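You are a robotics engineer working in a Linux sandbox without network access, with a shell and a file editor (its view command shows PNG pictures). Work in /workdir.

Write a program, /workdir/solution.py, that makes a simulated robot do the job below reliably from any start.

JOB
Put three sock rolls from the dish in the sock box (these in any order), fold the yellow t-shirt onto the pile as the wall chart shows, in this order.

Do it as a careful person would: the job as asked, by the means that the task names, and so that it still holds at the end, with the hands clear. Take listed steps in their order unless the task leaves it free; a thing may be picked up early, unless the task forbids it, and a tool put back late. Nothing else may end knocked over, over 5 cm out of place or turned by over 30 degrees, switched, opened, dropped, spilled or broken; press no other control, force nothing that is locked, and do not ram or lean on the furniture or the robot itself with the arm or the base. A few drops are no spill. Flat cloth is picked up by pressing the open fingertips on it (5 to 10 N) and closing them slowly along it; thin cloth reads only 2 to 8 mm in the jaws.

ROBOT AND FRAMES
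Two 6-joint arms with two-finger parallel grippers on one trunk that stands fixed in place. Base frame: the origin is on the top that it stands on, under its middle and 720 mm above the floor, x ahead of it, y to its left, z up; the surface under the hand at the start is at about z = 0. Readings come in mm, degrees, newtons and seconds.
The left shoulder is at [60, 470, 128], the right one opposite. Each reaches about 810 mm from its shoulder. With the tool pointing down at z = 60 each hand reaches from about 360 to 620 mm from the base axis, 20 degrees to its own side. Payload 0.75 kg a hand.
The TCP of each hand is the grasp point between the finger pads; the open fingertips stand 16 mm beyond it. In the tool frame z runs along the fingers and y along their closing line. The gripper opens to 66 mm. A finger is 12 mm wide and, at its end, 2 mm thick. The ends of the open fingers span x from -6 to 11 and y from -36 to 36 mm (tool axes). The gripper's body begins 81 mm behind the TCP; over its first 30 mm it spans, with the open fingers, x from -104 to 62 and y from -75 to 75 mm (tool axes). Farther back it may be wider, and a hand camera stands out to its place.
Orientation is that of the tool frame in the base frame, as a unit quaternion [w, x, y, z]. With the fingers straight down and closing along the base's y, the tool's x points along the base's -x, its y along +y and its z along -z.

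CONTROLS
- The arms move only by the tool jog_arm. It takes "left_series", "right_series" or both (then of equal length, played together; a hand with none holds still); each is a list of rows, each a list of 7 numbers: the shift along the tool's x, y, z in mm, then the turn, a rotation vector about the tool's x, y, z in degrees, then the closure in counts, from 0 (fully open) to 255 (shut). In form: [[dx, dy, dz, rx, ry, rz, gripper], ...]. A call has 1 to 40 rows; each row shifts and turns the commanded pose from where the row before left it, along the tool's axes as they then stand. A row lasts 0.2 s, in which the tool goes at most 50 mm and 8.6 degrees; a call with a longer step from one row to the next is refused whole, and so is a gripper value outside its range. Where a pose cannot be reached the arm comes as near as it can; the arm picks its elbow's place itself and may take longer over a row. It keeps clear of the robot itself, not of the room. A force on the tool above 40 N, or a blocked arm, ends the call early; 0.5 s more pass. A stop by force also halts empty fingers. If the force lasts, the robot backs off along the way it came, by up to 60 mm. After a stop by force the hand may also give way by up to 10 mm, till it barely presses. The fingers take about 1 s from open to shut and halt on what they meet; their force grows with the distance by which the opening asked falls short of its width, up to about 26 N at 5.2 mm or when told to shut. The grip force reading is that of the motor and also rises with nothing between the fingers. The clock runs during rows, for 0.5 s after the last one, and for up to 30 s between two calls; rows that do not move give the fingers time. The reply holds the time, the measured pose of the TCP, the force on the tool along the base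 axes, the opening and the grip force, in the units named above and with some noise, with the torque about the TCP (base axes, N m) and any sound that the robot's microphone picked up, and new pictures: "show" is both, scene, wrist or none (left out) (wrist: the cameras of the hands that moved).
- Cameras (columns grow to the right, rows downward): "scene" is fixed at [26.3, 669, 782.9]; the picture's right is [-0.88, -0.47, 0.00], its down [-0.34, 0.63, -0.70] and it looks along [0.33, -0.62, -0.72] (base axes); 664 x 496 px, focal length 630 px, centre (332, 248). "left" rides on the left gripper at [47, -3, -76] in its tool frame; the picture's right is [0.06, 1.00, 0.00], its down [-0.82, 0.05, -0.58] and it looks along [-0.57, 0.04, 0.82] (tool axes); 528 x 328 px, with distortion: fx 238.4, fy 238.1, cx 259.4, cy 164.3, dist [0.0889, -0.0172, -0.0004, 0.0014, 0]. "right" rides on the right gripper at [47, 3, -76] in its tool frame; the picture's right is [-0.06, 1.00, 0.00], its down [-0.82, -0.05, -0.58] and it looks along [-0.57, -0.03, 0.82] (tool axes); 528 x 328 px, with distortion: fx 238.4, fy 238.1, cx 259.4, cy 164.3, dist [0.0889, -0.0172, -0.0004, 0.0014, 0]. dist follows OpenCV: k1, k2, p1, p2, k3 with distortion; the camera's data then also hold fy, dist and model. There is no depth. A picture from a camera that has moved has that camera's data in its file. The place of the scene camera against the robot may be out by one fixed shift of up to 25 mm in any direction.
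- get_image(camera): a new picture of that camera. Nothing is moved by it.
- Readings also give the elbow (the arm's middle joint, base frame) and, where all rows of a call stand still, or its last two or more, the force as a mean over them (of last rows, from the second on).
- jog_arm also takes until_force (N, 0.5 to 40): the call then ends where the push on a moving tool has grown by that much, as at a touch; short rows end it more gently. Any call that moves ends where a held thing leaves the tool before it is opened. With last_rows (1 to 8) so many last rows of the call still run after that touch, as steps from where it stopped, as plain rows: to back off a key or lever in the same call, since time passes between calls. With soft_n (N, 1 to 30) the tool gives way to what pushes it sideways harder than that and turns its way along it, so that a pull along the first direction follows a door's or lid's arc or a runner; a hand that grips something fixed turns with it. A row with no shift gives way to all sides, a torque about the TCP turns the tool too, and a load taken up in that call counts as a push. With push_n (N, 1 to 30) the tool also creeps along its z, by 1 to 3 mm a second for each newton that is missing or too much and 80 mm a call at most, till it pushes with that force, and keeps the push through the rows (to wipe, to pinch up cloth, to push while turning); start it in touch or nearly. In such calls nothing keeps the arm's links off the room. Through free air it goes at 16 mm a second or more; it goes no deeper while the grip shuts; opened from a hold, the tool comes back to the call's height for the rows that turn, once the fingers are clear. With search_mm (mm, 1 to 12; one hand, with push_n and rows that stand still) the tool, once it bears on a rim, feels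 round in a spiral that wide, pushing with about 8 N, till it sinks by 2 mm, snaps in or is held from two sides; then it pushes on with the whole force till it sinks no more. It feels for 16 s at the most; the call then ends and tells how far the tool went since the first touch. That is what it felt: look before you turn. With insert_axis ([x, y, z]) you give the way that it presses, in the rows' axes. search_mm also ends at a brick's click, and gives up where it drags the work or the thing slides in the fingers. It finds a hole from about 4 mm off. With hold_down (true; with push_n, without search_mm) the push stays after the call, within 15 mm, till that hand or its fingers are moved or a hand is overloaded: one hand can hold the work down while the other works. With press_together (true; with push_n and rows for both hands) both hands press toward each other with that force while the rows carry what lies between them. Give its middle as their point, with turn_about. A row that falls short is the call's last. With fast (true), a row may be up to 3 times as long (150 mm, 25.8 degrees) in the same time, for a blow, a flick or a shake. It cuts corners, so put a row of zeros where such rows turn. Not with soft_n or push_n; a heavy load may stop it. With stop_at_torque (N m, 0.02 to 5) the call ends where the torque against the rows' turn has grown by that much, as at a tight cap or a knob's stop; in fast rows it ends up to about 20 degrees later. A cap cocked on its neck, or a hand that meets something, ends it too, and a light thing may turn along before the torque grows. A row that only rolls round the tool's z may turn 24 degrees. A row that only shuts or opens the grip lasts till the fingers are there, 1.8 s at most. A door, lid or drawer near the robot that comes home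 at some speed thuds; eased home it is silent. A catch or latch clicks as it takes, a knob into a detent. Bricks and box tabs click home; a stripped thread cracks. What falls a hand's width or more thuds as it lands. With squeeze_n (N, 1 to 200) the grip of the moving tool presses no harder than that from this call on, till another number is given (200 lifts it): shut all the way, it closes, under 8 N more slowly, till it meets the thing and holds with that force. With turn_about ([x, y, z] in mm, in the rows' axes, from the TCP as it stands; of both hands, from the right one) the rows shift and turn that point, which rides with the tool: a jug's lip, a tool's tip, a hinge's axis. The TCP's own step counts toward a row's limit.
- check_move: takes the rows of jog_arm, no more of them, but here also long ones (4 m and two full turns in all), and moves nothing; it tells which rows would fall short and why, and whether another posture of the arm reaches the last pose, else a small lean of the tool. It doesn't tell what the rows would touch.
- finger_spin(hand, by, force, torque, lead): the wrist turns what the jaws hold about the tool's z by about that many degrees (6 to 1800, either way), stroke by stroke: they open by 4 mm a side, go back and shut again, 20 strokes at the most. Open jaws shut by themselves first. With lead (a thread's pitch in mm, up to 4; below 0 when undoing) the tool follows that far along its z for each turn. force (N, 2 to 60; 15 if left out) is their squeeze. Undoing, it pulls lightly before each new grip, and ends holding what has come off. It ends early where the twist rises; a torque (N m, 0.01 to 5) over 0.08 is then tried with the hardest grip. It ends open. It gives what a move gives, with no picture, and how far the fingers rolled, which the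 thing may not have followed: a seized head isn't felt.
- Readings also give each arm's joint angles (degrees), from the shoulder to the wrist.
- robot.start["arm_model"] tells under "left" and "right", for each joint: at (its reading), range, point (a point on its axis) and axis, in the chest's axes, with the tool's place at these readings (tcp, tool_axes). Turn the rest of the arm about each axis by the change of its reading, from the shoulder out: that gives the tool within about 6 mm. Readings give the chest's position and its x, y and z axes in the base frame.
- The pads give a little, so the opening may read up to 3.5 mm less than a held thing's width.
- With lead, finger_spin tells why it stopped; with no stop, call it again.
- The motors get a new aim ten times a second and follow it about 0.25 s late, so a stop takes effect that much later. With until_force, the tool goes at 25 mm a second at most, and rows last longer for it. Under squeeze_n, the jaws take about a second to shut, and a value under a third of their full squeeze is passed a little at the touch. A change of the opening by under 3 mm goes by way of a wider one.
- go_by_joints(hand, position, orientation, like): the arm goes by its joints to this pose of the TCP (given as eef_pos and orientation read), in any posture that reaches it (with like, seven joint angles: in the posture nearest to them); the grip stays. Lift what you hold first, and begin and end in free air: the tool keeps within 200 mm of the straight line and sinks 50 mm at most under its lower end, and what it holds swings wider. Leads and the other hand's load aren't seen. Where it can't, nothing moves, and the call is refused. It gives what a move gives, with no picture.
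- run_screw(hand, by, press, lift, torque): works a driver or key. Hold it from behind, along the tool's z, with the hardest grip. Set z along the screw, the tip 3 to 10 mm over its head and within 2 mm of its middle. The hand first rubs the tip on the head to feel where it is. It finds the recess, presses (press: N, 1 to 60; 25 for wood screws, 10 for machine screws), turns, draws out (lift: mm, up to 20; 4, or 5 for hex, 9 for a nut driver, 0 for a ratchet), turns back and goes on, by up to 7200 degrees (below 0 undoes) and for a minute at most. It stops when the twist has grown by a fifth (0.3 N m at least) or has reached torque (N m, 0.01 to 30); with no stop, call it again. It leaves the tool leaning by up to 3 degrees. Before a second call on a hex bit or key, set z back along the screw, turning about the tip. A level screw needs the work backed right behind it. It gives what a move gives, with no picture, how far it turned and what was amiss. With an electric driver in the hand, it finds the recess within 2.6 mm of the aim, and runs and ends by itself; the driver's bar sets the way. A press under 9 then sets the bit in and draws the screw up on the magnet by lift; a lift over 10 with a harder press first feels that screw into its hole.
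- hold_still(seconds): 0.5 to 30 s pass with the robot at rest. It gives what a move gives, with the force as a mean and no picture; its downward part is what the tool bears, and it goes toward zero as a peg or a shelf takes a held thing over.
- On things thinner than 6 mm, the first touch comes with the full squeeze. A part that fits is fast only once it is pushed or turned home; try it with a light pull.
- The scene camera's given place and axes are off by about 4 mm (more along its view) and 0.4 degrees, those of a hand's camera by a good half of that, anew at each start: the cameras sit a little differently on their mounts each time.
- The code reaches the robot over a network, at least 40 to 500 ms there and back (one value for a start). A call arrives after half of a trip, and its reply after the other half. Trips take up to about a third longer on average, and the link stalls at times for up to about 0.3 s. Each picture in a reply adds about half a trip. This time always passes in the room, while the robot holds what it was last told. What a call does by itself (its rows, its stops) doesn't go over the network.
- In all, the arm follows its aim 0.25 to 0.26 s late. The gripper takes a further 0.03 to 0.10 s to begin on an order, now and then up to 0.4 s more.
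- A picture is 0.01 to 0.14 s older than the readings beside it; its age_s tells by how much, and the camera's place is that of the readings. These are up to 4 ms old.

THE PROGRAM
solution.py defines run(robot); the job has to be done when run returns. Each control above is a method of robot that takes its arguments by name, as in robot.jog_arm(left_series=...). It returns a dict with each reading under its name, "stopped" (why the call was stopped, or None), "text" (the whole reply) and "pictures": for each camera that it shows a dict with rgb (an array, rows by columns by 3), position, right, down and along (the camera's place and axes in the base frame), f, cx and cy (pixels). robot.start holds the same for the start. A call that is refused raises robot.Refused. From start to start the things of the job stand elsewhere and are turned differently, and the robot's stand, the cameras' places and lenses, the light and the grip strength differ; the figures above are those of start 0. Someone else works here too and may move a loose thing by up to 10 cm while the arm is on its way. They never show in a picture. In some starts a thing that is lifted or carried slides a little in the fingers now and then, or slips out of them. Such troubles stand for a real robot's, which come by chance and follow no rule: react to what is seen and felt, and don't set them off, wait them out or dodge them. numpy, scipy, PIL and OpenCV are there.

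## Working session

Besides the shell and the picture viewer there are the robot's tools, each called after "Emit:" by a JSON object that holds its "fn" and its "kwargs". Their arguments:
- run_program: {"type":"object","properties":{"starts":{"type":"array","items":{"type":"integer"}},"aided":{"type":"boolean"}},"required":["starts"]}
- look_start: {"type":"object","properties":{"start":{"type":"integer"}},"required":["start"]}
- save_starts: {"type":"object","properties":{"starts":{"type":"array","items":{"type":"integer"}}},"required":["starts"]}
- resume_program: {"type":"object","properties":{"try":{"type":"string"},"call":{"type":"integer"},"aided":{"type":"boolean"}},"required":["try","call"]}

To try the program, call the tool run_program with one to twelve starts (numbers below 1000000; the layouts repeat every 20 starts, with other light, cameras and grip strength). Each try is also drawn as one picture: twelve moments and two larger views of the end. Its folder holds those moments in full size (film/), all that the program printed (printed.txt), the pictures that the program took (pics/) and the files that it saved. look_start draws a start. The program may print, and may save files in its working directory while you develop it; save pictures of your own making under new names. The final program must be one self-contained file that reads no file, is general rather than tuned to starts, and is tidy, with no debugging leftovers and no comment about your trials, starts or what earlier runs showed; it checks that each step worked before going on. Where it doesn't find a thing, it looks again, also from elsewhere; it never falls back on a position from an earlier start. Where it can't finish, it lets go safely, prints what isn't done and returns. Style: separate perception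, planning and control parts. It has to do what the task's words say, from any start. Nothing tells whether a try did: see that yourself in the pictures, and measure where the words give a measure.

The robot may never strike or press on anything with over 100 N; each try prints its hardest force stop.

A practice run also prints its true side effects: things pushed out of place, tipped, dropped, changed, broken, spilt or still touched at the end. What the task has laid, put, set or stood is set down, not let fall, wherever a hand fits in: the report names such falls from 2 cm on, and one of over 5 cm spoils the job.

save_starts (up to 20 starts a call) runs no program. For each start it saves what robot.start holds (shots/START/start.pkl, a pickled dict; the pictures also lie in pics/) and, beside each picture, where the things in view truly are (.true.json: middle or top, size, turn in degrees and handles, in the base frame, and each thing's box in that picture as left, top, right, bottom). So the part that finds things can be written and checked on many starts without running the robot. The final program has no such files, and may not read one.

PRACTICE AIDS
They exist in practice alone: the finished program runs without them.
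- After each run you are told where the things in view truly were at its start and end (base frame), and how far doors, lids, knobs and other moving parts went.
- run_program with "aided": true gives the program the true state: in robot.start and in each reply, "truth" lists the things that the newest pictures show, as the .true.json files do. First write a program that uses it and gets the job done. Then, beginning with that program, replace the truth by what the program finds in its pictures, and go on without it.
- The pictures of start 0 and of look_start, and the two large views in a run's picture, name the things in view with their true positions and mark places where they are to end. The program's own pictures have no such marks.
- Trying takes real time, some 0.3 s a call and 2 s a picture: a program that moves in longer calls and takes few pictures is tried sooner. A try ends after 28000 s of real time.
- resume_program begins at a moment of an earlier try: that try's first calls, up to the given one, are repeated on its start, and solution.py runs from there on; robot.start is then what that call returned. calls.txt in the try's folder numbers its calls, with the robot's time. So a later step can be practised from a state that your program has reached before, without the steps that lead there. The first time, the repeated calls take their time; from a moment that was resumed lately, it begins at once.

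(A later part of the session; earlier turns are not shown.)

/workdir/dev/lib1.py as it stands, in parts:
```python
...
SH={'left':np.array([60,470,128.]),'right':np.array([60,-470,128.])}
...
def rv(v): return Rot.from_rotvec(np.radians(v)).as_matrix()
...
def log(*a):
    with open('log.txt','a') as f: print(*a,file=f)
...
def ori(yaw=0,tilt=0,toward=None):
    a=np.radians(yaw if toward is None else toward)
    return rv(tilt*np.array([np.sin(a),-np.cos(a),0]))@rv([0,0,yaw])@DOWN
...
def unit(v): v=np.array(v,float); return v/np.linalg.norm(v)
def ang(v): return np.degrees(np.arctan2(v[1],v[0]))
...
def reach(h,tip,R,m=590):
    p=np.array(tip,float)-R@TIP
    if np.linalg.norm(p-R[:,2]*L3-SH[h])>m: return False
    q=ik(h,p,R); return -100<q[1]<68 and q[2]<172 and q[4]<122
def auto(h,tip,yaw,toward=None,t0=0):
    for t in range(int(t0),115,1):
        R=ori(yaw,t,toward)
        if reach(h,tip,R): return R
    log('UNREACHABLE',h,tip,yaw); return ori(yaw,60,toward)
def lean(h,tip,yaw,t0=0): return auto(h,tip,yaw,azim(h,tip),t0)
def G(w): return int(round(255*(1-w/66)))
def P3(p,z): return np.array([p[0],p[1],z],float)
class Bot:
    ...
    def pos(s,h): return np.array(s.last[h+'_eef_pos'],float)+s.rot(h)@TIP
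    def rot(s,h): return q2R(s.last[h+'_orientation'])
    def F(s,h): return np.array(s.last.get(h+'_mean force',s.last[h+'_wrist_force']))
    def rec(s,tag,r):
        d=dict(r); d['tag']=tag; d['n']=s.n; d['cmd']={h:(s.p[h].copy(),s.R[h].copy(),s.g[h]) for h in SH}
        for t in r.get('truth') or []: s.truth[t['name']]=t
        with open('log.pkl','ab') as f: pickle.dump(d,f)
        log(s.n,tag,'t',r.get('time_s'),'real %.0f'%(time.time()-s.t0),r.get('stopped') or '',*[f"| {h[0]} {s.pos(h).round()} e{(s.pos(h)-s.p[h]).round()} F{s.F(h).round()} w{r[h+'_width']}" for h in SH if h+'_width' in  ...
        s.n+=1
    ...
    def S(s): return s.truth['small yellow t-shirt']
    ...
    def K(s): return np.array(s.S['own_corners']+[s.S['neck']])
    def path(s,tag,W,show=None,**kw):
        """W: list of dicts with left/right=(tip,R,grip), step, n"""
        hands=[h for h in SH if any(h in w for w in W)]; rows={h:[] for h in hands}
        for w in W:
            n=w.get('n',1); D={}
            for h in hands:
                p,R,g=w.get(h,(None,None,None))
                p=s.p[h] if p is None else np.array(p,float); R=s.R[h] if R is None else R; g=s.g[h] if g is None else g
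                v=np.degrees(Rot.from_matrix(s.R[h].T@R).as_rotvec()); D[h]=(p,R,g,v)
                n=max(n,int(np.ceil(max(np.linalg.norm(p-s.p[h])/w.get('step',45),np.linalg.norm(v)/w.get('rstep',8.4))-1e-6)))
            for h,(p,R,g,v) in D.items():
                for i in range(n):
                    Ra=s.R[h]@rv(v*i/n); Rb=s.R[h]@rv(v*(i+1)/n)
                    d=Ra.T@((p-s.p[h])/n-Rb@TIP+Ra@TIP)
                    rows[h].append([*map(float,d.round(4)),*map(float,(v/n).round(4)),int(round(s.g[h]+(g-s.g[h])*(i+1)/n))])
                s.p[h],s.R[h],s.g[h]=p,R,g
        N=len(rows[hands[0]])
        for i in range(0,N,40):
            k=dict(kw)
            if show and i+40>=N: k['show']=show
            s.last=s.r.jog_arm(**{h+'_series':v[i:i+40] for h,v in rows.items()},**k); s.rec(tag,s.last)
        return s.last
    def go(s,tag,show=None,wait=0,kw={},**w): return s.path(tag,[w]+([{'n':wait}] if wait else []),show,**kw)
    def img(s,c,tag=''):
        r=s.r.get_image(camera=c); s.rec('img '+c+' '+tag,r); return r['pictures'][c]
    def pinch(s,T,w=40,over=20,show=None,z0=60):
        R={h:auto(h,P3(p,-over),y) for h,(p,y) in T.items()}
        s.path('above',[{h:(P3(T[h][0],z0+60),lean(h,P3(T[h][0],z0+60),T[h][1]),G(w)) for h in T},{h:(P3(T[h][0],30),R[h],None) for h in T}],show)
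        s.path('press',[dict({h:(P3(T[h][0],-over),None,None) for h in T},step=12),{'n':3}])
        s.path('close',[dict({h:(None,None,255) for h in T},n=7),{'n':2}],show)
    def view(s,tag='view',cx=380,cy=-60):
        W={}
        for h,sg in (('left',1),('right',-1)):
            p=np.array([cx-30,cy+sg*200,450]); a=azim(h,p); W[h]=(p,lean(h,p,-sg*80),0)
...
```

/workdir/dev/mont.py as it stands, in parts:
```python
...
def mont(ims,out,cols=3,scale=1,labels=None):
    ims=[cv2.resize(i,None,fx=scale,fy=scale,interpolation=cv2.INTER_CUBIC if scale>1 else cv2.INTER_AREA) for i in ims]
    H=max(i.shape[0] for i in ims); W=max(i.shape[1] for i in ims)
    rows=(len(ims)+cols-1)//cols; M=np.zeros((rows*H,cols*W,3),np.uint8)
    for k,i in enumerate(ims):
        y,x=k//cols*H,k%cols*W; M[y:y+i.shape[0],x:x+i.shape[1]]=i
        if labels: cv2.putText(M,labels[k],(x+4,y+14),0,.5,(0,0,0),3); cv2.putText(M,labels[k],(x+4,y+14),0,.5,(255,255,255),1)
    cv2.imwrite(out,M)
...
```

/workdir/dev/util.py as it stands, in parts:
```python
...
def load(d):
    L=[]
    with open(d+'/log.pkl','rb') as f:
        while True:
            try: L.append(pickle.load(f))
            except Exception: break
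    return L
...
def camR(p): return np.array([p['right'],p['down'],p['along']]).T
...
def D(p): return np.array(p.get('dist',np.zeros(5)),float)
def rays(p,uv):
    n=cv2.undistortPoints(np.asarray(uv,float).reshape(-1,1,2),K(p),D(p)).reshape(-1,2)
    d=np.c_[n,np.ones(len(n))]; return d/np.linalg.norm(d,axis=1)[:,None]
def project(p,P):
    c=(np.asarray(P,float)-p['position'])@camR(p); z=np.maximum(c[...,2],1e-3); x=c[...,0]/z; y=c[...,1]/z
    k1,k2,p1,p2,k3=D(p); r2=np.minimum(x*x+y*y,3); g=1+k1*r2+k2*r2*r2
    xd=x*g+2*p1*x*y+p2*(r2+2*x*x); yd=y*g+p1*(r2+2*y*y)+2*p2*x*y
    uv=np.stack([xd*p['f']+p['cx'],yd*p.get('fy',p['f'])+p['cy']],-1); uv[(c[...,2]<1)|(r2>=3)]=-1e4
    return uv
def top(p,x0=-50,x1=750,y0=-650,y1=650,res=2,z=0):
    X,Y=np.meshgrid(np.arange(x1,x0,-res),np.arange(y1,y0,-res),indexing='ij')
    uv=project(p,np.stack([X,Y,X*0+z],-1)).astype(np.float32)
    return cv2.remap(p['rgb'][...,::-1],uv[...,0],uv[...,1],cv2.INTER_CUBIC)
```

View /workdir/tmp/m.png

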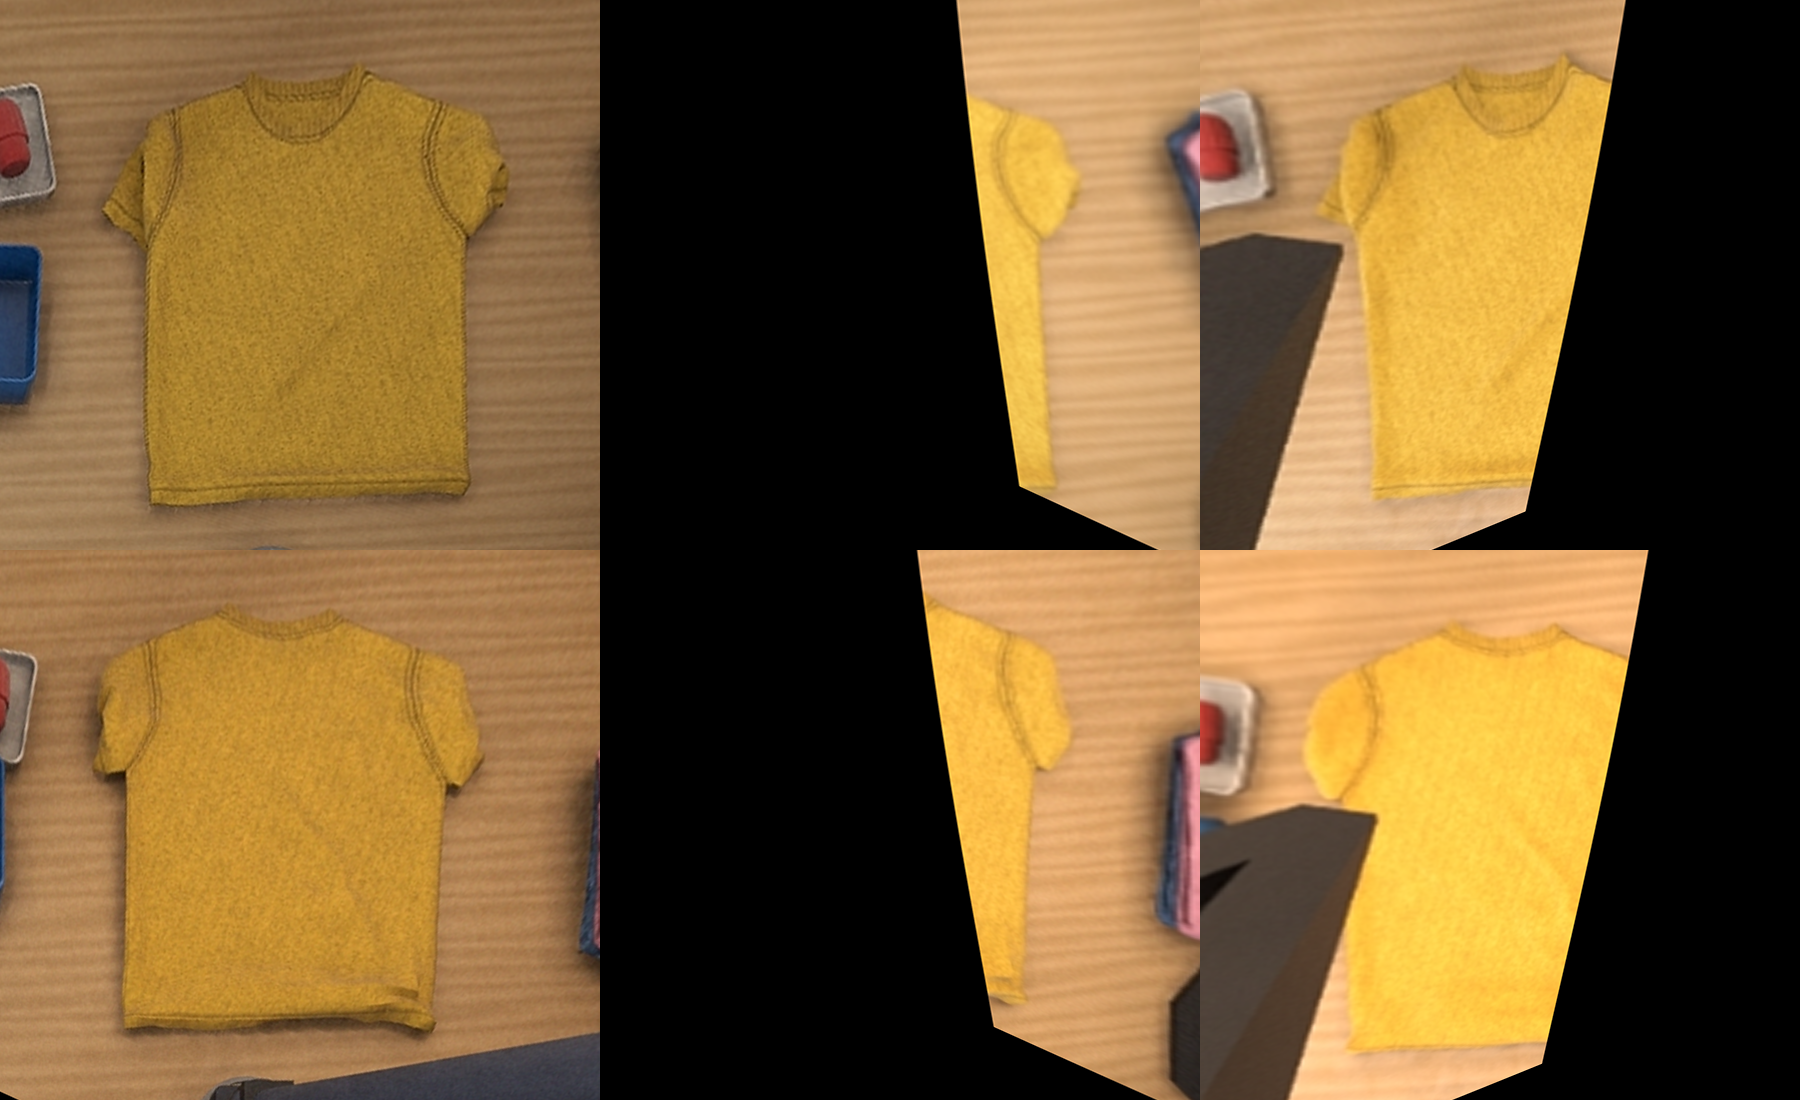

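```bash
cd /workdir; sed -n 7,16p runs/004_start3/log.txt | cut -c1-250; python3 - <<'EOF'
s=open('dev/lib1.py').read()
a=s.index("    def path("); b=s.index("    def go(")
s=s[:a]+'''    def path(s,tag,W,show=None,**kw):
        """W: list of dicts with left/right=(tip,R,grip), step, n"""
        hands=[h for h in SH if any(h in w for w in W)]; T={h:[] for h in hands}
        cur={h:(s.p[h],s.R[h],s.g[h]) for h in hands}
        for w in W:
            n=w.get('n',1); D={}
            for h in hands:
                p,R,g=[c if v is None else v for v,c in zip(w.get(h,(None,None,None)),cur[h])]; p=np.array(p,float)
                v=np.degrees(Rot.from_matrix(cur[h][1].T@R).as_rotvec()); D[h]=(p,R,g,v)
                n=max(n,int(np.ceil(max(np.linalg.norm(p-cur[h][0])/w.get('step',45),np.linalg.norm(v)/w.get('rstep',8.4))-1e-6)))
            for h,(p,R,g,v) in D.items():
                p0,R0,g0=cur[h]
                T[h]+=[(p0+(p-p0)*t,R0@rv(v*t),int(round(g0+(g-g0)*t))) for t in np.arange(1,n+1)/n]; cur[h]=(p,R,g)
        while T[hands[0]]:
            rows={}
            for h in hands:
                rows[h]=[]
                for i,(p,R,g) in enumerate(T[h][:40]):
                    d=s.R[h].T@(p-R@TIP-s.p[h]+s.R[h]@TIP); v=np.degrees(Rot.from_matrix(s.R[h].T@R).as_rotvec())
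                    if g!=s.g[h] and np.linalg.norm(d)<.01: d=d+[.1*(-1)**i,0,0]
                    rows[h].append([*map(float,d.round(4)),*map(float,v.round(4)),g]); s.p[h],s.R[h],s.g[h]=p,R,g
            k=dict(kw); N=len(rows[h])
            if show and len(T[h])<=40: k['show']=show
            s.last=s.r.jog_arm(**{h+'_series':v for h,v in rows.items()},**k); s.rec(tag,s.last)
            st=s.last['stopped']
            if st:
                m=re.search(r'row (\\d+)',st); N=int(m.group(1))-1 if m else N-1
                for h in hands: s.p[h],s.R[h],s.g[h]=s.pos(h),s.rot(h),T[h][N][2]
                if 'left the tool' not in st: log(s.last['text']); return s.last
                return s.path(tag,[{h:T[h][i] for h in hands} for i in range(N,len(T[h]))],show,**kw)
            T={h:v[N:] for h,v in T.items()}
        return s.last
'''+s[b:]
a=s.index("    def pinch(")
s=s[:a]+'''    def pinch(s,T,w=36,over=7,show=None,z=0,hi=110,f=12):
        R={h:(y if np.ndim(y) else lean(h,P3(p,z-over),y)) for h,(p,y) in T.items()}
        s.path('press',[{h:(P3(T[h][0],z+hi),R[h] if reach(h,P3(T[h][0],z+hi),R[h]) else lean(h,P3(T[h][0],z+hi),ang(-R[h][:,0])),G(w)) for h in T},{h:(P3(T[h][0],z+25),R[h],None) for h in T},
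              dict({h:(P3(T[h][0],z-over),None,None) for h in T},step=12),{'n':2}],show)
        W=[{h:(s.p[h]+[0,0,np.clip(s.F(h)[2]-f,-10,6)/1.2],None,None) for h in T}]
        s.path('close',W+[dict({h:(None,None,255) for h in T},n=7),{'n':2}],show)
    def view(s,tag='view',cx=330,cy=-40):
        W={}
        for h,sg in (('left',1),('right',-1)):
            p=np.array([cx,cy+sg*300,330]); W[h]=(p,ori(-sg*85),0)
        s.go(tag,show='both',wait=1,**W); log(s.S)
'''
open('dev/lib1.py','w').write(s)
EOF
cat > dev/fold1.py <<'EOF'
def frame(b):
    K=b.K; o=(K[0]+K[1])/2*[1,1,0]; v=unit((K[4]-o)*[1,1,0]); u=np.cross([0,0,1],v); return o,u,v
def arc(a,c,n=8,z1=14,k=.85):
    r=np.linalg.norm(c-a)/2
    return [a+(c-a)*(1-np.cos(t))/2+[0,0,k*r*np.sin(t)+8+(z1-8)*t/np.pi] for t in np.linspace(0,np.pi,n+1)[1:]]
def side(b,o,u,v,sg,f=88):
    own,oth=('left','right') if sg>0 else ('right','left'); y=ang(v)
    A={own:(178,315),oth:(146,22)}
    P={h:o+u*sg*a+v*l for h,(a,l) in A.items()}; Q={h:o+u*sg*(2*f-a)+v*l for h,(a,l) in A.items()}
    b.pinch({h:(P[h],y) for h in A},show='both')
    C={h:arc(P[h],Q[h]) for h in A}
    b.path('fold',[dict({h:(C[h][i],lean(h,C[h][i],y),None) for h in A},n=2) for i in range(4)],'both')
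    b.path('fold',[dict({h:(C[h][i],lean(h,C[h][i],y),None) for h in A},n=2) for i in range(4,8)],'both')
    b.path('open',[dict({h:(None,None,G(30)) for h in A},n=3),{'n':1},{h:(P3(Q[h]-u*sg*20,110),lean(h,P3(Q[h]-u*sg*20,110),y),None) for h in A}],'scene'); log(b.S)
def hemup(b,o,u,v,L=195,a=65):
    y={'left':ang(v)-90,'right':ang(v)+90}; S={'left':1,'right':-1}
    P={h:o+u*S[h]*a+v*12 for h in S}; Q={h:o+u*S[h]*a+v*(2*L-12) for h in S}
    b.go('turn',**{h:(P3(P[h]+u*S[h]*90+v*60,150),ori(y[h],30),None) for h in S})
    b.pinch({h:(P[h],ori(y[h],30)) for h in S},show='both')
    C={h:arc(P[h],Q[h],10,25,.75) for h in S}
    b.path('hem',[dict({h:(C[h][i],auto(h,C[h][i],y[h],None,30),None) for h in S},n=2) for i in range(5)],'both')
    b.path('hem',[dict({h:(C[h][i],auto(h,C[h][i],y[h],None,30),None) for h in S},n=2) for i in range(5,10)],'both')
    b.path('open',[dict({h:(None,None,G(30)) for h in S},n=3),{'n':1},{h:(P3(Q[h]+u*S[h]*50+v*15,110),None,None) for h in S}],'scene'); log(b.S)
EOF
cat dev/lib1.py dev/fold1.py > solution.py; cat >> solution.py <<'EOF'
def run(robot):
    b=Bot(robot); b.img('scene'); o,u,v=frame(b)
    b.go('pre',left=([420,200,200],ori(0),0),right=([170,-200,200],ori(0),0))
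    side(b,o,u,v,1)
    b.go('pre',left=([250,250,200],ori(0),0),right=([350,-280,200],ori(0),0))
    side(b,o,u,v,-1)
    b.view()
    hemup(b,o,u,v)
    b.view()
EOF
cat > dev/show.py <<'EOF'
"""show.py run cols scale cam:tagregex ... ; cam 'top' = rectified scene; 'crop' = scene crop"""
import sys,re; sys.path.insert(0,'/workdir/dev')
from util import *; from mont import mont
import glob
ims=[];lab=[]
for d in [g for pat in sys.argv[1].split(',') for g in sorted(glob.glob('/workdir/runs/'+pat))]:
  for r in load(d):
    for a in sys.argv[4:]:
        c,t=a.split(':')
        if not re.search(t,f"{r['n']} {r['tag']}"): continue
        P=r.get('pictures') or {}
        if c.startswith('top'):
            k={'top':'scene','topl':'left','topr':'right'}[c]
            if k in P: ims.append(top(P[k],50,650,-350,280,1.5))
            else: continue
        elif c in('crop','cropp'):
            if 'scene' not in P: continue
            p=P['scene']; C=[330,-50,60] if c=='crop' else [350,-400,100]; u,v=project(p,C); s=p['f']/np.linalg.norm(p['position']-C)*(620 if c=='crop' else 520)/528
            ims.append(cv2.warpAffine(p['rgb'][...,::-1],np.array([[s,0,u-264*s],[0,s,v-190*s]]),(528,380),flags=cv2.INTER_CUBIC|cv2.WARP_INVERSE_MAP))
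        elif c in P: ims.append(P[c]['rgb'][...,::-1].copy())
        else: continue
        lab.append(f"{d.split('/')[-1].replace('start','s')} {r['n']} {r['tag']} {c}")
mont(ims,'/workdir/tmp/m.png',int(sys.argv[2]),float(sys.argv[3]),lab)
EOF
```

```text
   d 400 lag -8.3 f 18.3 hem 283 sl 421
6 stretch 420 t 14.5 real 81  | l [291. 164. 488.] e[-9.  4.  8.] F[  4. -13.   6.] w5.5 | r [ 287. -258.  491.] e[-13.   2.  11.] F[ 3. 12.  6.] w4.3
   d 420 lag -2.6 f 25.5 hem 281 sl 433
7 lay t 16.1 real 91 stopped in row 5 (right hand): the arm was blocked (upper arm on something outside); the commanded pose is now the measured one | l [213. 159. 420.] e[-407.    5.  390.] F[-0. -2. -5.] w5.5 | r [ 207. -252.  417.] e[-413.    2.  
8 open t 19.6 real 110  | l [210. 234. 473.] e[-390.   51.  353.] F[-0. -1. -4.] w49.7 | r [ 187. -330.  479.] e[-413.  -47.  359.] F[-2.  2. -7.] w49.9
9 view t 21.1 real 115  | l [186. 256. 507.] e[-164.  116.   57.] F[ 2.  0. -3.] w51.6 | r [ 179. -334.  488.] e[-171.  -74.   38.] F[-2.  1. -5.] w51.6
{'name': 'small yellow t-shirt', 'centre': [204.0, -199.0, 23.0], 'corners': [[193.0, 26.0, 11.0], [169.0, 32.0, 6.0], [198.0, -429.0, 12.0], [236.0, -432.0, 13.0]], 'top_z': 68.0, 'own_corners': [[179.0, 30.0, 4.0], [179.0, -206.0, 1.0], [219.0, -42
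10 above t 22.4 real 117  | l [162. 231. 494.] e[-19. 223. 464.] F[1. 0. 3.] w62.6 | r [ 179. -329.  481.] e[ -21. -129.  451.] F[ 1. -1.  6.] w63.6
11 press t 23.3 real 117  | l [165. 222. 487.] e[-16. 214. 507.] F[-3.  0.  4.] w39.6 | r [ 180. -327.  480.] e[ -21. -127.  500.] F[-1.  0.  4.] w40.6
12 close t 27.3 real 121  | l [165. 222. 486.] e[-16. 214. 506.] F[-0.  1.  3.] w0.0 | r [ 180. -327.  479.] e[ -20. -127.  499.] F[ 0. -0.  4.] w0.0
```

Emit:
{"fn": "resume_program", "kwargs": {"try": "004_start2", "call": 17, "aided": true}}

```text
start 2: the program ran to its end; ended at 163 s after 22 calls; force stops 0; side effects: none; picture: runs/005_start2/film.png
truly, at the start (base frame, mm): sock roll middle [430.0, 243.0, 22.0], turned -92.0 degrees; sock box top [285.0, 340.0, 4.0], turned -90.0 degrees; sock roll middle [442.0, 314.0, 22.0], turned -99.0 degrees; sock roll middle [454.0, 385.0, 22.0], turned -106.0 degrees; small yellow t-shirt middle [282.0, -69.0, 32.0], its own corners (two of the hem, then the upper outer ends) [[361.0, -65.0, 1.0], [289.0, -73.0, 1.0], [233.0, 29.0, 1.0], [337.0, -146.0, 1.0]], the middle of its top edge [198.0, -47.0, 5.0], 20% lying open; folded pink t-shirt middle [282.0, -434.0, 31.0], turned -93.0 degrees; folded blue t-shirt middle [287.0, -448.0, 10.0], turned -97.0 degrees; sock box middle [285.0, 340.0, 28.0], turned -90.0 degrees; dish middle [442.0, 314.0, 8.0], turned -99.0 degrees
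truly, at the end (base frame, mm): sock roll middle [430.0, 243.0, 22.0], turned -92.0 degrees; sock box top [285.0, 340.0, 4.0], turned -90.0 degrees; sock roll middle [442.0, 314.0, 22.0], turned -99.0 degrees; sock roll middle [454.0, 385.0, 22.0], turned -106.0 degrees; small yellow t-shirt middle [417.0, -63.0, 17.0], its own corners (two of the hem, then the upper outer ends) [[502.0, -204.0, 14.0], [522.0, -57.0, 41.0], [407.0, -39.0, 16.0], [405.0, -100.0, 19.0]], the middle of its top edge [506.0, -55.0, 2.0], 23% lying open; folded pink t-shirt middle [282.0, -434.0, 31.0], turned -93.0 degrees; sock box middle [285.0, 340.0, 28.0], turned -90.0 degrees; folded blue t-shirt middle [287.0, -448.0, 10.0], turned -97.0 degrees; dish middle [442.0, 314.0, 8.0], turned -99.0 degrees
```

```bash
cd /workdir; ls runs; cut -c1-330 runs/005*/log.txt; python3 dev/show.py '005*' 4 0.9 'crop:fold|open|view|hem|close'
```

```text
002_start4
002_start5
003_start1
003_start13
003_start2
003_start3
003_start6
003_start8
004_start1
004_start2
004_start3
004_start7
005_start2
0 start t 68.4 real 0  | l [350. 139. 450.] e[0. 0. 0.] F[ -5.   5. -10.] w63.8 | r [ 348. -260.  451.] e[0. 0. 0.] F[ -5.  -4. -11.] w64.3
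1 img scene  t None real 1 
2 pre t 72.6 real 3  | l [422. 199. 204.] e[ 2. -1.  4.] F[ 0. -1.  3.] w63.8 | r [ 171. -199.  199.] e[ 1.  1. -1.] F[2. 3. 3.] w64.3
3 press t 76.3 real 11  | l [433. 127.  -1.] e[ 4. -1.  6.] F[ 2. -1.  8.] w36.0 | r [143. 102.   3.] e[ 7.  3. 10.] F[ 1.  8. 18.] w36.0
4 close t 89.7 real 79  | l [432. 122.   0.] e[ 3. -6. 11.] F[ 3. -3. 14.] w3.4 | r [142. 101.   2.] e[7. 3. 5.] F[ 1.  2. 11.] w4.3
5 fold t 92.7 real 99  | l [428.  40.  86.] e[-0.  2. -2.] F[-9. 10. -3.] w3.4 | r [139.  38.  38.] e[  4.  -2. -22.] F[ 2. 12. -0.] w3.8
6 fold t 95.7 real 127  | l [428. -50.  13.] e[ 1.  2. -1.] F[-3.  4.  1.] w3.4 | r [137. -17.   5.] e[ 3.  1. -9.] F[2. 8. 5.] w3.8
7 open t 109.1 real 211  | l [427. -68.  79.] e[ -0.   4. -31.] F[-1.  1. -3.] w30.2 | r [135. -39.  90.] e[  1.  -1. -20.] F[ 0. -1. -4.] w30.0
{'name': 'small yellow t-shirt', 'centre': [322.0, -76.0, 7.0], 'corners': [[107.0, 43.0, 5.0], [105.0, -183.0, 2.0], [467.0, -216.0, 7.0], [538.0, 6.0, 2.0]], 'top_z': 39.0, 'own_corners': [[105.0, -183.0, 2.0], [105.0, -30.0, 17.0], [413.0, -32.0, 18.0], [403.0, -188.0, 1.0]], 'lies_open': 0.65, 'neck': [518.0, -45.0, 2.0]}
8 pre t 112.0 real 216  | l [255. 245. 196.] e[ 5. -5. -4.] F[ 4. -3.  2.] w66.0 | r [ 349. -279.  190.] e[ -1.   1. -10.] F[-1. -1. -4.] w65.8
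9 press t 116.4 real 224  | l [ 136. -194.    3.] e[ 3.  0. 10.] F[ 1. -4. 10.] w36.0 | r [ 431. -226.    3.] e[ 6.  2. 10.] F[ 1.  1. 11.] w35.8
10 close t 119.7 real 241 stopped in row 7 (right hand): the held thing left the tool; the commanded pose is now the measured one | l [ 136. -194.   -4.] e[ 3. -0.  5.] F[ 0. -2.  3.] w4.1 | r [ 431. -223.    4.] e[ 6.  5. 11.] F[-2. -1.  6.] w4.6
11 close t 122.1 real 256  | l [ 134. -194.   -3.] e[ 1. -0.  6.] F[-2. 13. -0.] w0.0 | r [ 431. -223.    3.] e[ 6.  5. 11.] F[ 4.  3. 13.] w1.9
12 fold t 125.1 real 277  | l [ 132. -137.   49.] e[ -1.  -1. -12.] F[  1. -15.  -1.] w0.0 | r [ 426. -140.   89.] e[ 0. -1.  2.] F[-7. -6. -2.] w1.9
13 fold t 128.2 real 296  | l [132. -76.   4.] e[ -2.   2. -10.] F[  2. -12.  -0.] w0.0 | r [427. -49.  19.] e[ 0. -1.  5.] F[-2. -3.  1.] w1.9
14 open t 132.1 real 318  | l [133. -56.  97.] e[ -1.   1. -13.] F[-1.  1. -3.] w30.0 | r [426. -31.  89.] e[ -1.  -3. -21.] F[-3. -2. -4.] w29.5
{'name': 'small yellow t-shirt', 'centre': [323.0, -64.0, 10.0], 'corners': [[539.0, -7.0, 2.0], [105.0, 30.0, 6.0], [124.0, -199.0, 2.0], [529.0, -109.0, 2.0]], 'top_z': 46.0, 'own_corners': [[124.0, -199.0, 2.0], [103.0, -45.0, 18.0], [418.0, -43.0, 15.0], [413.0, -104.0, 28.0]], 'lies_open': 0.48, 'neck': [518.0, -57.0, 2.0]}
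15 view t 135.6 real 322  | l [333. 263. 324.] e[ 3.  3. -6.] F[-2.  0. -6.] w66.0 | r [ 329. -339.  323.] e[-1.  1. -7.] F[ 0. -0. -5.] w66.0
{'name': 'small yellow t-shirt', 'centre': [323.0, -64.0, 10.0], 'corners': [[539.0, -7.0, 2.0], [105.0, 30.0, 6.0], [124.0, -199.0, 2.0], [529.0, -109.0, 2.0]], 'top_z': 46.0, 'own_corners': [[124.0, -199.0, 2.0], [103.0, -45.0, 18.0], [418.0, -43.0, 15.0], [413.0, -104.0, 28.0]], 'lies_open': 0.48, 'neck': [518.0, -57.0, 2.0]}
16 turn t 138.4 real 324  | l [188. 107. 159.] e[ 3. -0.  9.] F[ 1. -1.  3.] w66.0 | r [ 186. -205.  151.] e[ 3. -2.  1.] F[3. 4. 1.] w66.0
17 press t 141.3 real 333  | l [126.  13.   5.] e[ 2. -4. 12.] F[ 1. -2.  3.] w36.2 | r [ 129. -106.    5.] e[ 5.  7. 12.] F[ 0. -2. 12.] w36.2
18 close t 148.3 real 374  | l [126.  11.   1.] e[ 1. -6. 15.] F[ 1. -1.  8.] w4.1 | r [ 130. -106.    5.] e[ 6.  7. 12.] F[ 1. -4. 13.] w3.6
19 hem t 151.7 real 397  | l [304.  17. 161.] e[-4.  1.  7.] F[-5.  3. -2.] w4.1 | r [ 301. -115.  155.] e[-6. -1.  1.] F[-4. -2. -2.] w3.6
20 hem t 155.1 real 420  | l [485.  12.  31.] e[-6. -3.  6.] F[-8.  5.  0.] w4.1 | r [ 486. -114.   29.] e[-4.  2.  4.] F[-8. -4.  0.] w3.6
21 open t 159.1 real 442  | l [502.  64.  90.] e[ -4.  -1. -20.] F[-2.  1. -4.] w30.0 | r [ 499. -165.   93.] e[ -5.   1. -17.] F[-2. -0. -4.] w30.5
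{'name': 'small yellow t-shirt', 'centre': [417.0, -63.0, 17.0], 'corners': [[341.0, 26.0, 21.0], [328.0, -129.0, 27.0], [502.0, -204.0, 14.0], [510.0, 21.0, 33.0]], 'top_z': 55.0, 'own_corners': [[502.0, -204.0, 14.0], [521.0, -57.0, 41.0], [407.0, -39.0, 16.0], [405.0, -100.0, 19.0]], 'lies_open': 0.23, 'neck': [506.0, -55.0, 
22 view t 162.0 real 448  | l [335. 263. 323.] e[ 5.  3. -7.] F[ 1.  1. -5.] w66.0 | r [ 329. -341.  324.] e[-1. -1. -6.] F[-0. -0. -4.] w65.8
{'name': 'small yellow t-shirt', 'centre': [417.0, -63.0, 17.0], 'corners': [[341.0, 26.0, 21.0], [328.0, -129.0, 27.0], [502.0, -204.0, 14.0], [510.0, 21.0, 32.0]], 'top_z': 55.0, 'own_corners': [[502.0, -204.0, 14.0], [522.0, -57.0, 41.0], [407.0, -39.0, 16.0], [405.0, -100.0, 19.0]], 'lies_open': 0.23, 'neck': [506.0, -55.0, 
```

View /workdir/tmp/m.png

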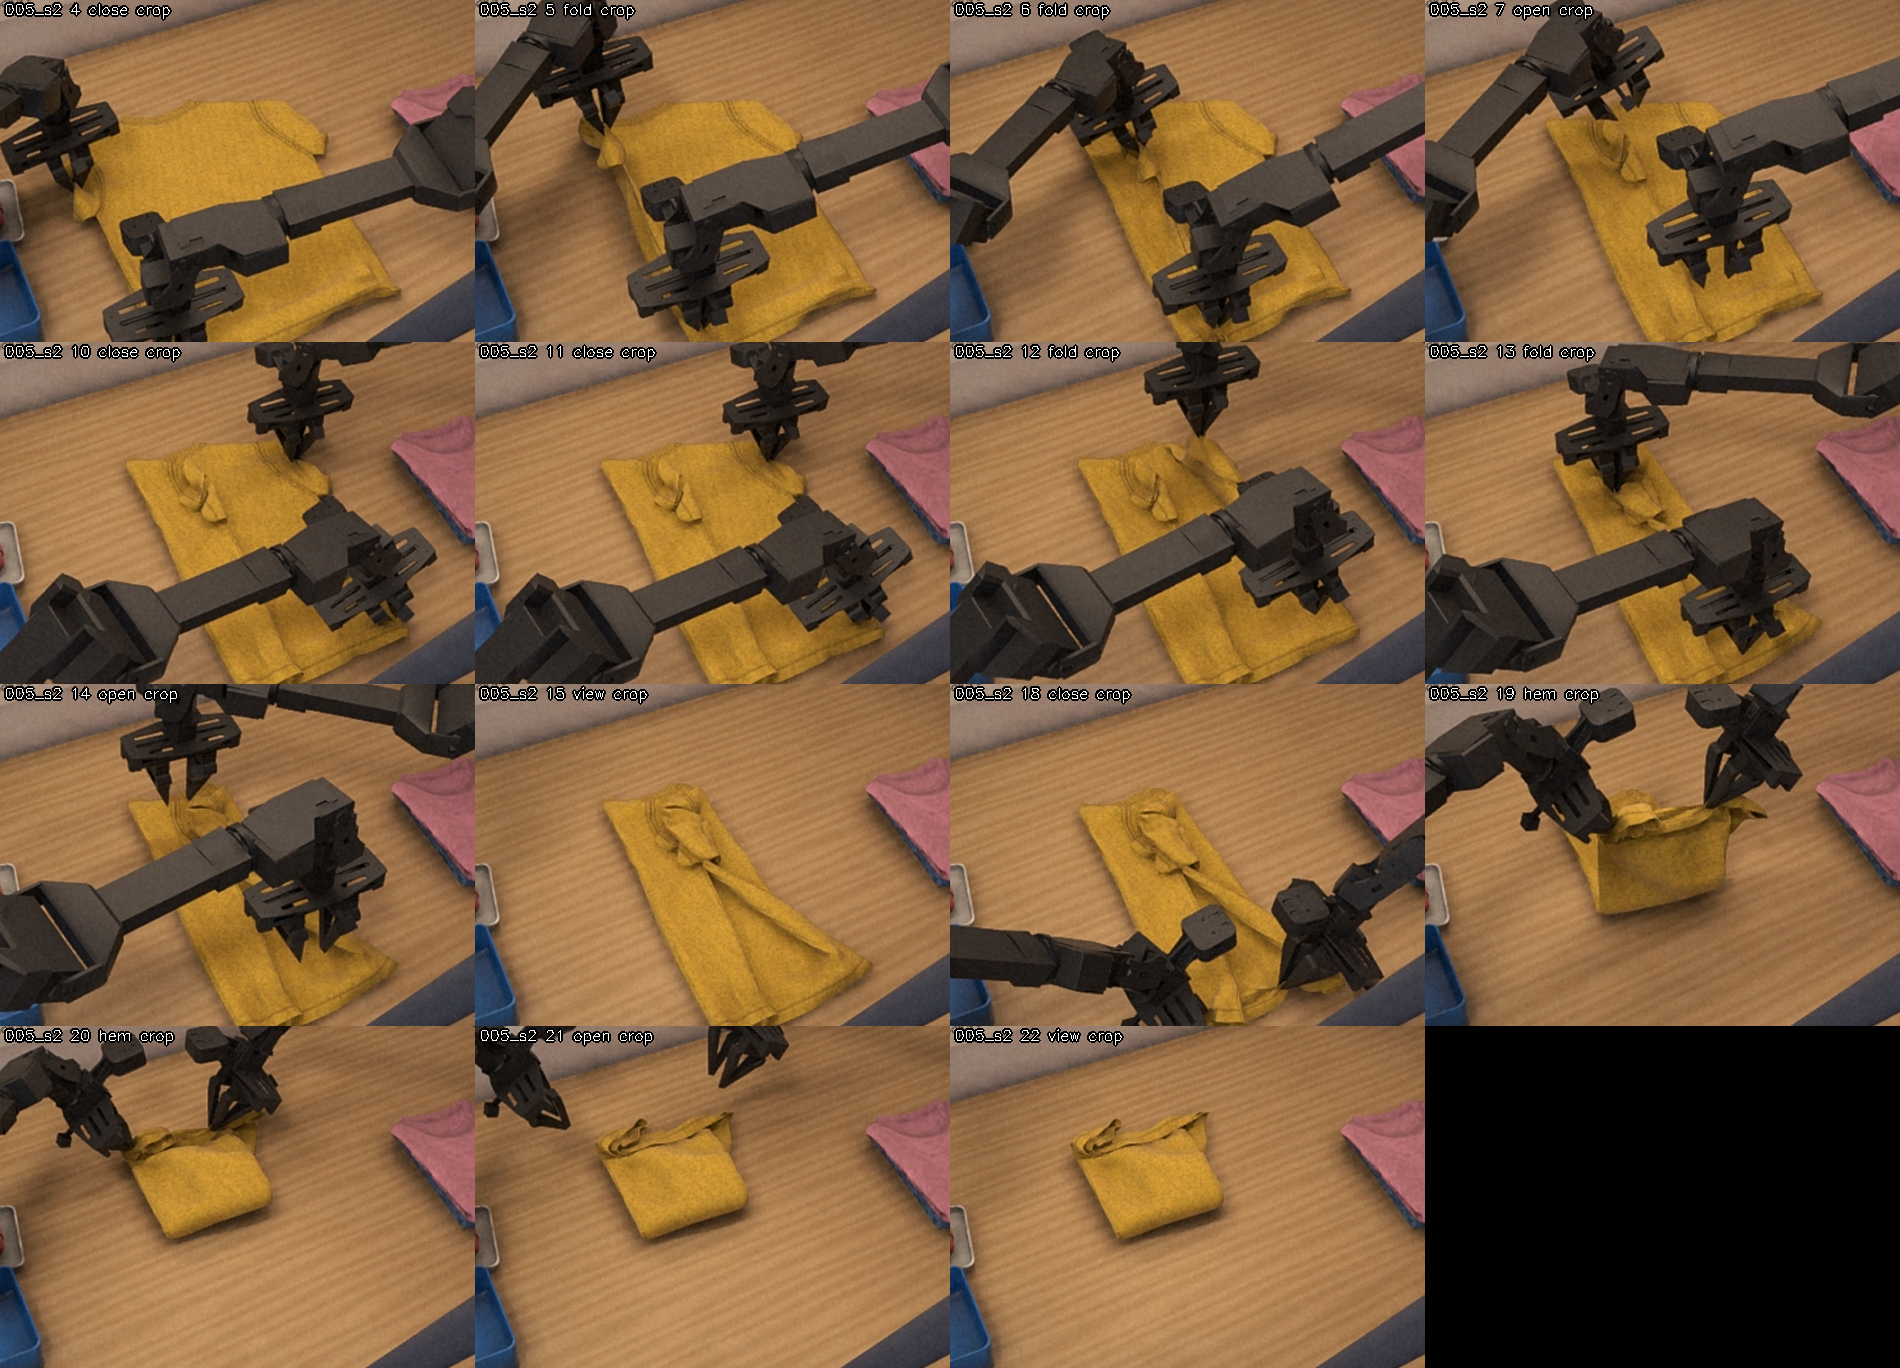

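```bash
cd /workdir; cat > tmp/c5.py <<'EOF'
import sys; sys.path.insert(0,'dev')
from util import *; from mont import mont
for s in [1,2,3,7]:
    L=load(f'runs/004_start{s}'); print(s,[ (r['right_elbow']) for r in L[4:9]])
ims=[]
for s in range(20):
    d=pickle.load(open(f'shots/{s}/start.pkl','rb'))
    for c in ['scene','left']:
        im=cv2.GaussianBlur(d['pictures'][c]['rgb'].astype(np.float32),(0,0),1)+6
        l=np.log(im); a=l[...,0]-l[...,1]; b=l[...,1]-l[...,2]; k=im.max(2)>60
        H=np.histogram2d(b[k],a[k],bins=[200,200],range=[[-.8,2.2],[-1.2,1.8]])[0]
        H=cv2.applyColorMap((np.log1p(H)*30).clip(0,255).astype(np.uint8),cv2.COLORMAP_INFERNO)[::-1].copy()
        for v in (0,.5,1,1.5): H[int(200-(v+.8)/3*200),::4]=200; H[::4,int((v+1.2)/3*200)]=200
        ims.append(H)
mont(ims,'tmp/m.png',8,1,[str(i//2) for i in range(40)])
EOF
python3 tmp/c5.py
```

```text
1 [[-7.1, -539.9, 418.0], [-11.9, -541.0, 417.0], [-16.9, -543.1, 415.1], [258.0, -389.0, 346.8], [222.1, -410.0, 380.1]]
2 [[-7.1, -539.1, 418.1], [-12.2, -542.2, 417.1], [258.1, -386.0, 346.0], [225.2, -406.1, 377.0], [120.3, -425.1, 424.9]]
3 [[-15.9, -548.9, 414.2], [-21.9, -550.1, 411.0], [-26.0, -552.0, 410.0], [-24.1, -628.0, 376.1], [-113.2, -392.9, 369.0]]
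7 [[-7.0, -539.8, 418.0], [-10.1, -542.1, 417.0], [257.2, -385.1, 345.9], [226.0, -405.0, 376.0], [119.0, -425.9, 425.1]]
```

View /workdir/tmp/m.png

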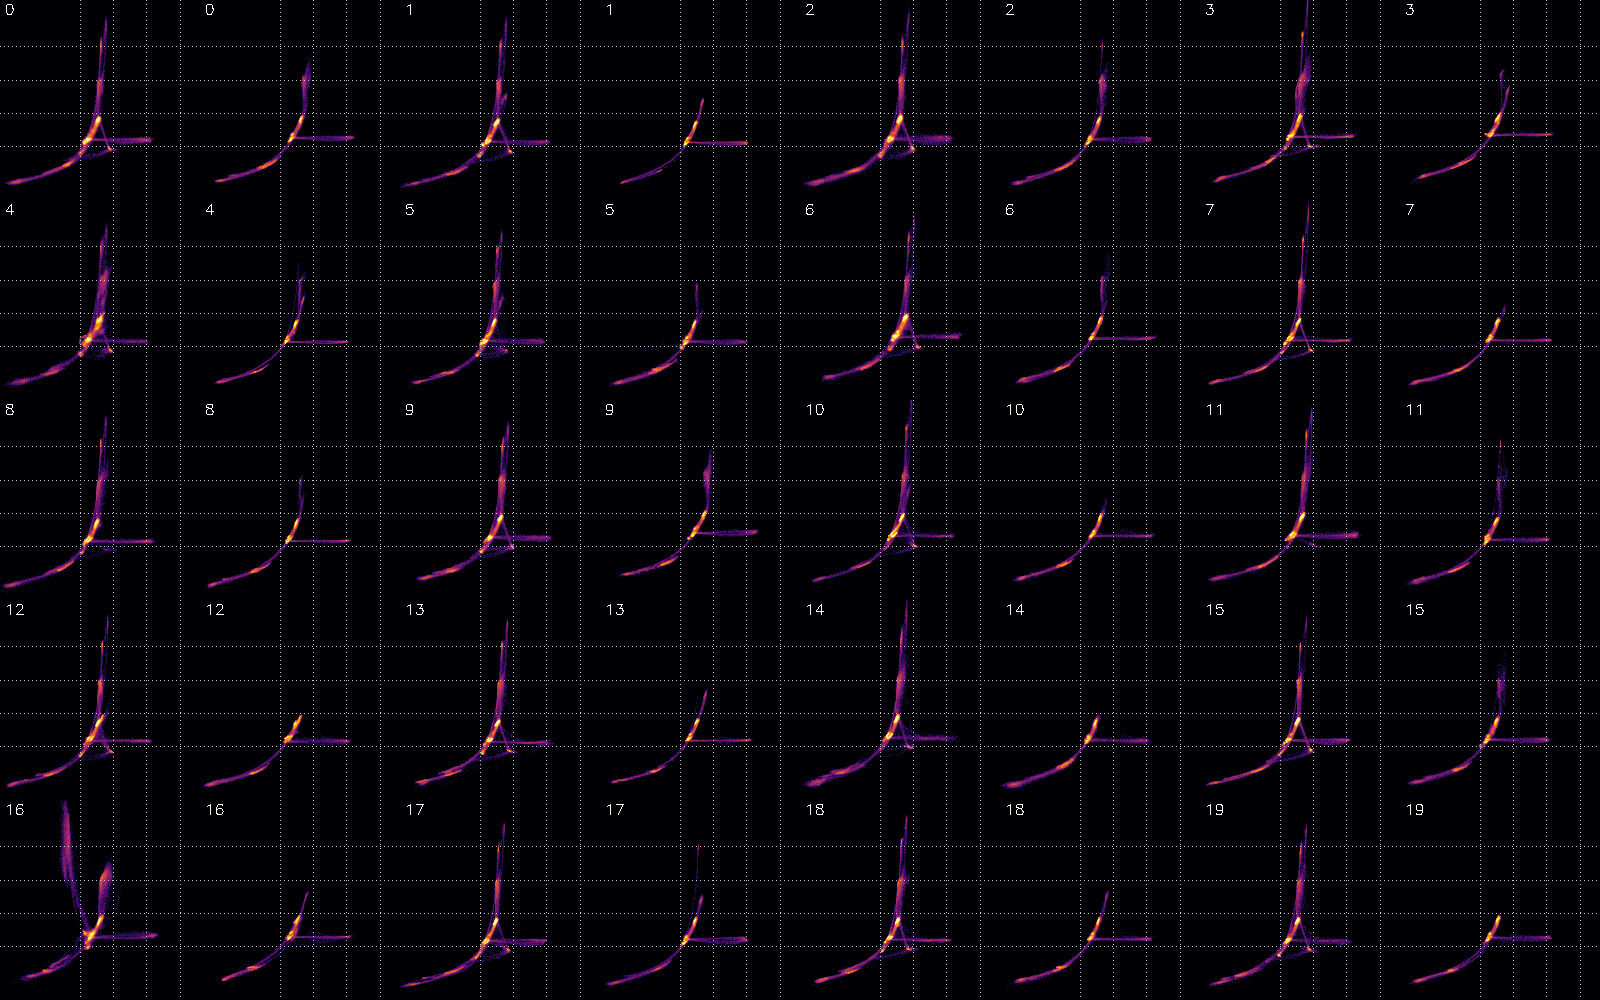

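```bash
cd /workdir; cat > tmp/c6.py <<'EOF'
import sys; sys.path.insert(0,'dev')
from util import *
np.set_printoptions(precision=1,suppress=True,linewidth=200)
def grain(p):
    im=cv2.GaussianBlur(p['rgb'].astype(np.float32),(0,0),1.2)+6; l=np.log(im); a=l[...,0]-l[...,1]; b=l[...,1]-l[...,2]
    m=(b>.27)&(b<.6)&(a>.15)&(a<.45)&(im.max(2)>90); m=cv2.erode(m.astype(np.uint8),np.ones((25,25)))>0
    g=l.mean(2); g=g-cv2.GaussianBlur(g,(0,0),4); gy,gx=np.gradient(g)
    J=[cv2.GaussianBlur(v,(0,0),4) for v in (gx*gx,gx*gy,gy*gy)]
    th=.5*np.arctan2(2*J[1],J[0]-J[2]); co=np.hypot(J[0]-J[2],2*J[1])/(J[0]+J[2]+1e-12)
    m&=co>.7; v,u=np.nonzero(m); u=u[::7]; v=v[::7]; t=th[v,u]
    r0=rays(p,np.c_[u,v])@camR(p).T; r1=rays(p,np.c_[u-np.sin(t),v+np.cos(t)])@camR(p).T
    n=np.cross(r0,r1); n/=np.linalg.norm(n,axis=1)[:,None]; d=np.array([0,1.,0])
    for s in [.2,.1,.1,.06,.06]:
        w=1/(1+((n@d)/s)**2)**2; d=np.linalg.eigh((n*w[:,None]).T@n)[1][:,0]; d*=np.sign(d[1])
    return np.degrees([-d[0],d[2]])
for s in [1,2,3,6,8,13]:
    L=load(f'runs/003_start{s}'); print(s,'scene',grain(L[0]['pictures']['scene']))
    for h in ['left','right']:
        G=np.array([grain(r['pictures'][h]) for r in L]); print('  ',h[0],'yaw',G[:,0],'tilt',G[:,1])
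EOF
python3 tmp/c6.py
```

```text
1 scene [ 3.  -4.3]
   l yaw [4.9 4.4 5.2 4.4 4.7 4.1 4.8 4.6 5.1 4.7 4.5] tilt [-1.5 -1.5  3.1  1.2 -0.2  1.9 -0.   2.7 -0.2 -0.5 -1.4]
   r yaw [5.1 5.3 5.1 5.6 5.5 5.6 6.4 5.6 4.7 4.4 5.6] tilt [-3.2 -0.7 -3.6 -3.1 -0.2 -3.8  0.6 -4.  -0.3 -1.4 -0.4]
2 scene [ 2.1 -3.9]
   l yaw [4.1 2.5 2.4 1.8 3.5 3.  2.6 3.  4.5 5.2 2. ] tilt [2.  2.3 5.2 4.8 1.5 3.7 1.5 5.9 1.8 2.8 1.7]
   r yaw [3.8 4.1 3.  4.1 4.1 4.  4.6 4.6 3.8 3.4 4.1] tilt [-1.1  1.5 -3.  -1.8  0.7 -3.2  1.3 -2.5  1.1 -0.9  1.5]
3 scene [ 3.2 -0.6]
   l yaw [2.1 2.5 3.3 2.5 3.2 2.5 3.1 3.  3.8 3.8 2.5] tilt [-2.7 -2.6  1.3  0.2 -1.3  0.2 -1.3  2.1 -1.7 -0.1 -2.7]
   r yaw [2.6 2.7 3.3 3.2 3.1 3.8 2.8 3.5 2.7 3.  3.1] tilt [-1.6  0.9 -1.9 -1.8  0.5 -2.   0.5 -2.5  0.6  0.2  1.3]
6 scene [2.9 1. ]
   l yaw [4.2 5.2 5.3 5.1 4.  3.7 4.5 4.5 4.5 3.8 5.2] tilt [-4.4 -5.  -1.5 -2.1 -3.6 -1.3 -3.5 -0.5 -3.6 -3.  -5. ]
   r yaw [4.  3.9 4.1 4.3 4.1 4.8 4.  4.6 3.8 3.7 4.1] tilt [-1.9  0.7 -2.3 -2.3  0.2 -2.3  0.4 -3.   0.8 -0.4  1.1]
8 scene [3.6 0.7]
   l yaw [4.4 4.5 5.4 4.6 4.6 4.2 4.7 4.8 5.  4.6 4.3] tilt [-3.8 -4.   0.1 -1.2 -3.4 -1.3 -4.  -0.4 -3.1 -2.5 -4.2]
   r yaw [4.4 5.1 4.9 5.5 4.  4.5 5.4 4.8 3.1 2.6 4.4] tilt [-5.4 -2.6 -5.3 -5.2 -2.5 -5.6 -1.3 -6.5 -2.7 -3.4 -3.2]
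13 scene [ 1.2 -4.9]
   l yaw [5.7 5.6 6.3 6.  6.1 6.  5.9 6.2 6.6 6.1 5.5] tilt [-3.3 -3.2  0.8  0.5 -1.7  0.4 -2.2  1.6 -1.5 -1.8 -3.4]
   r yaw [2.8 1.6 2.2 3.1 4.1 4.2 5.1 3.8 3.6 4.2 2.8] tilt [ 1.2  2.2 -0.9  0.1  2.9 -0.6  4.6 -0.7  2.7  2.4  3.3]
```

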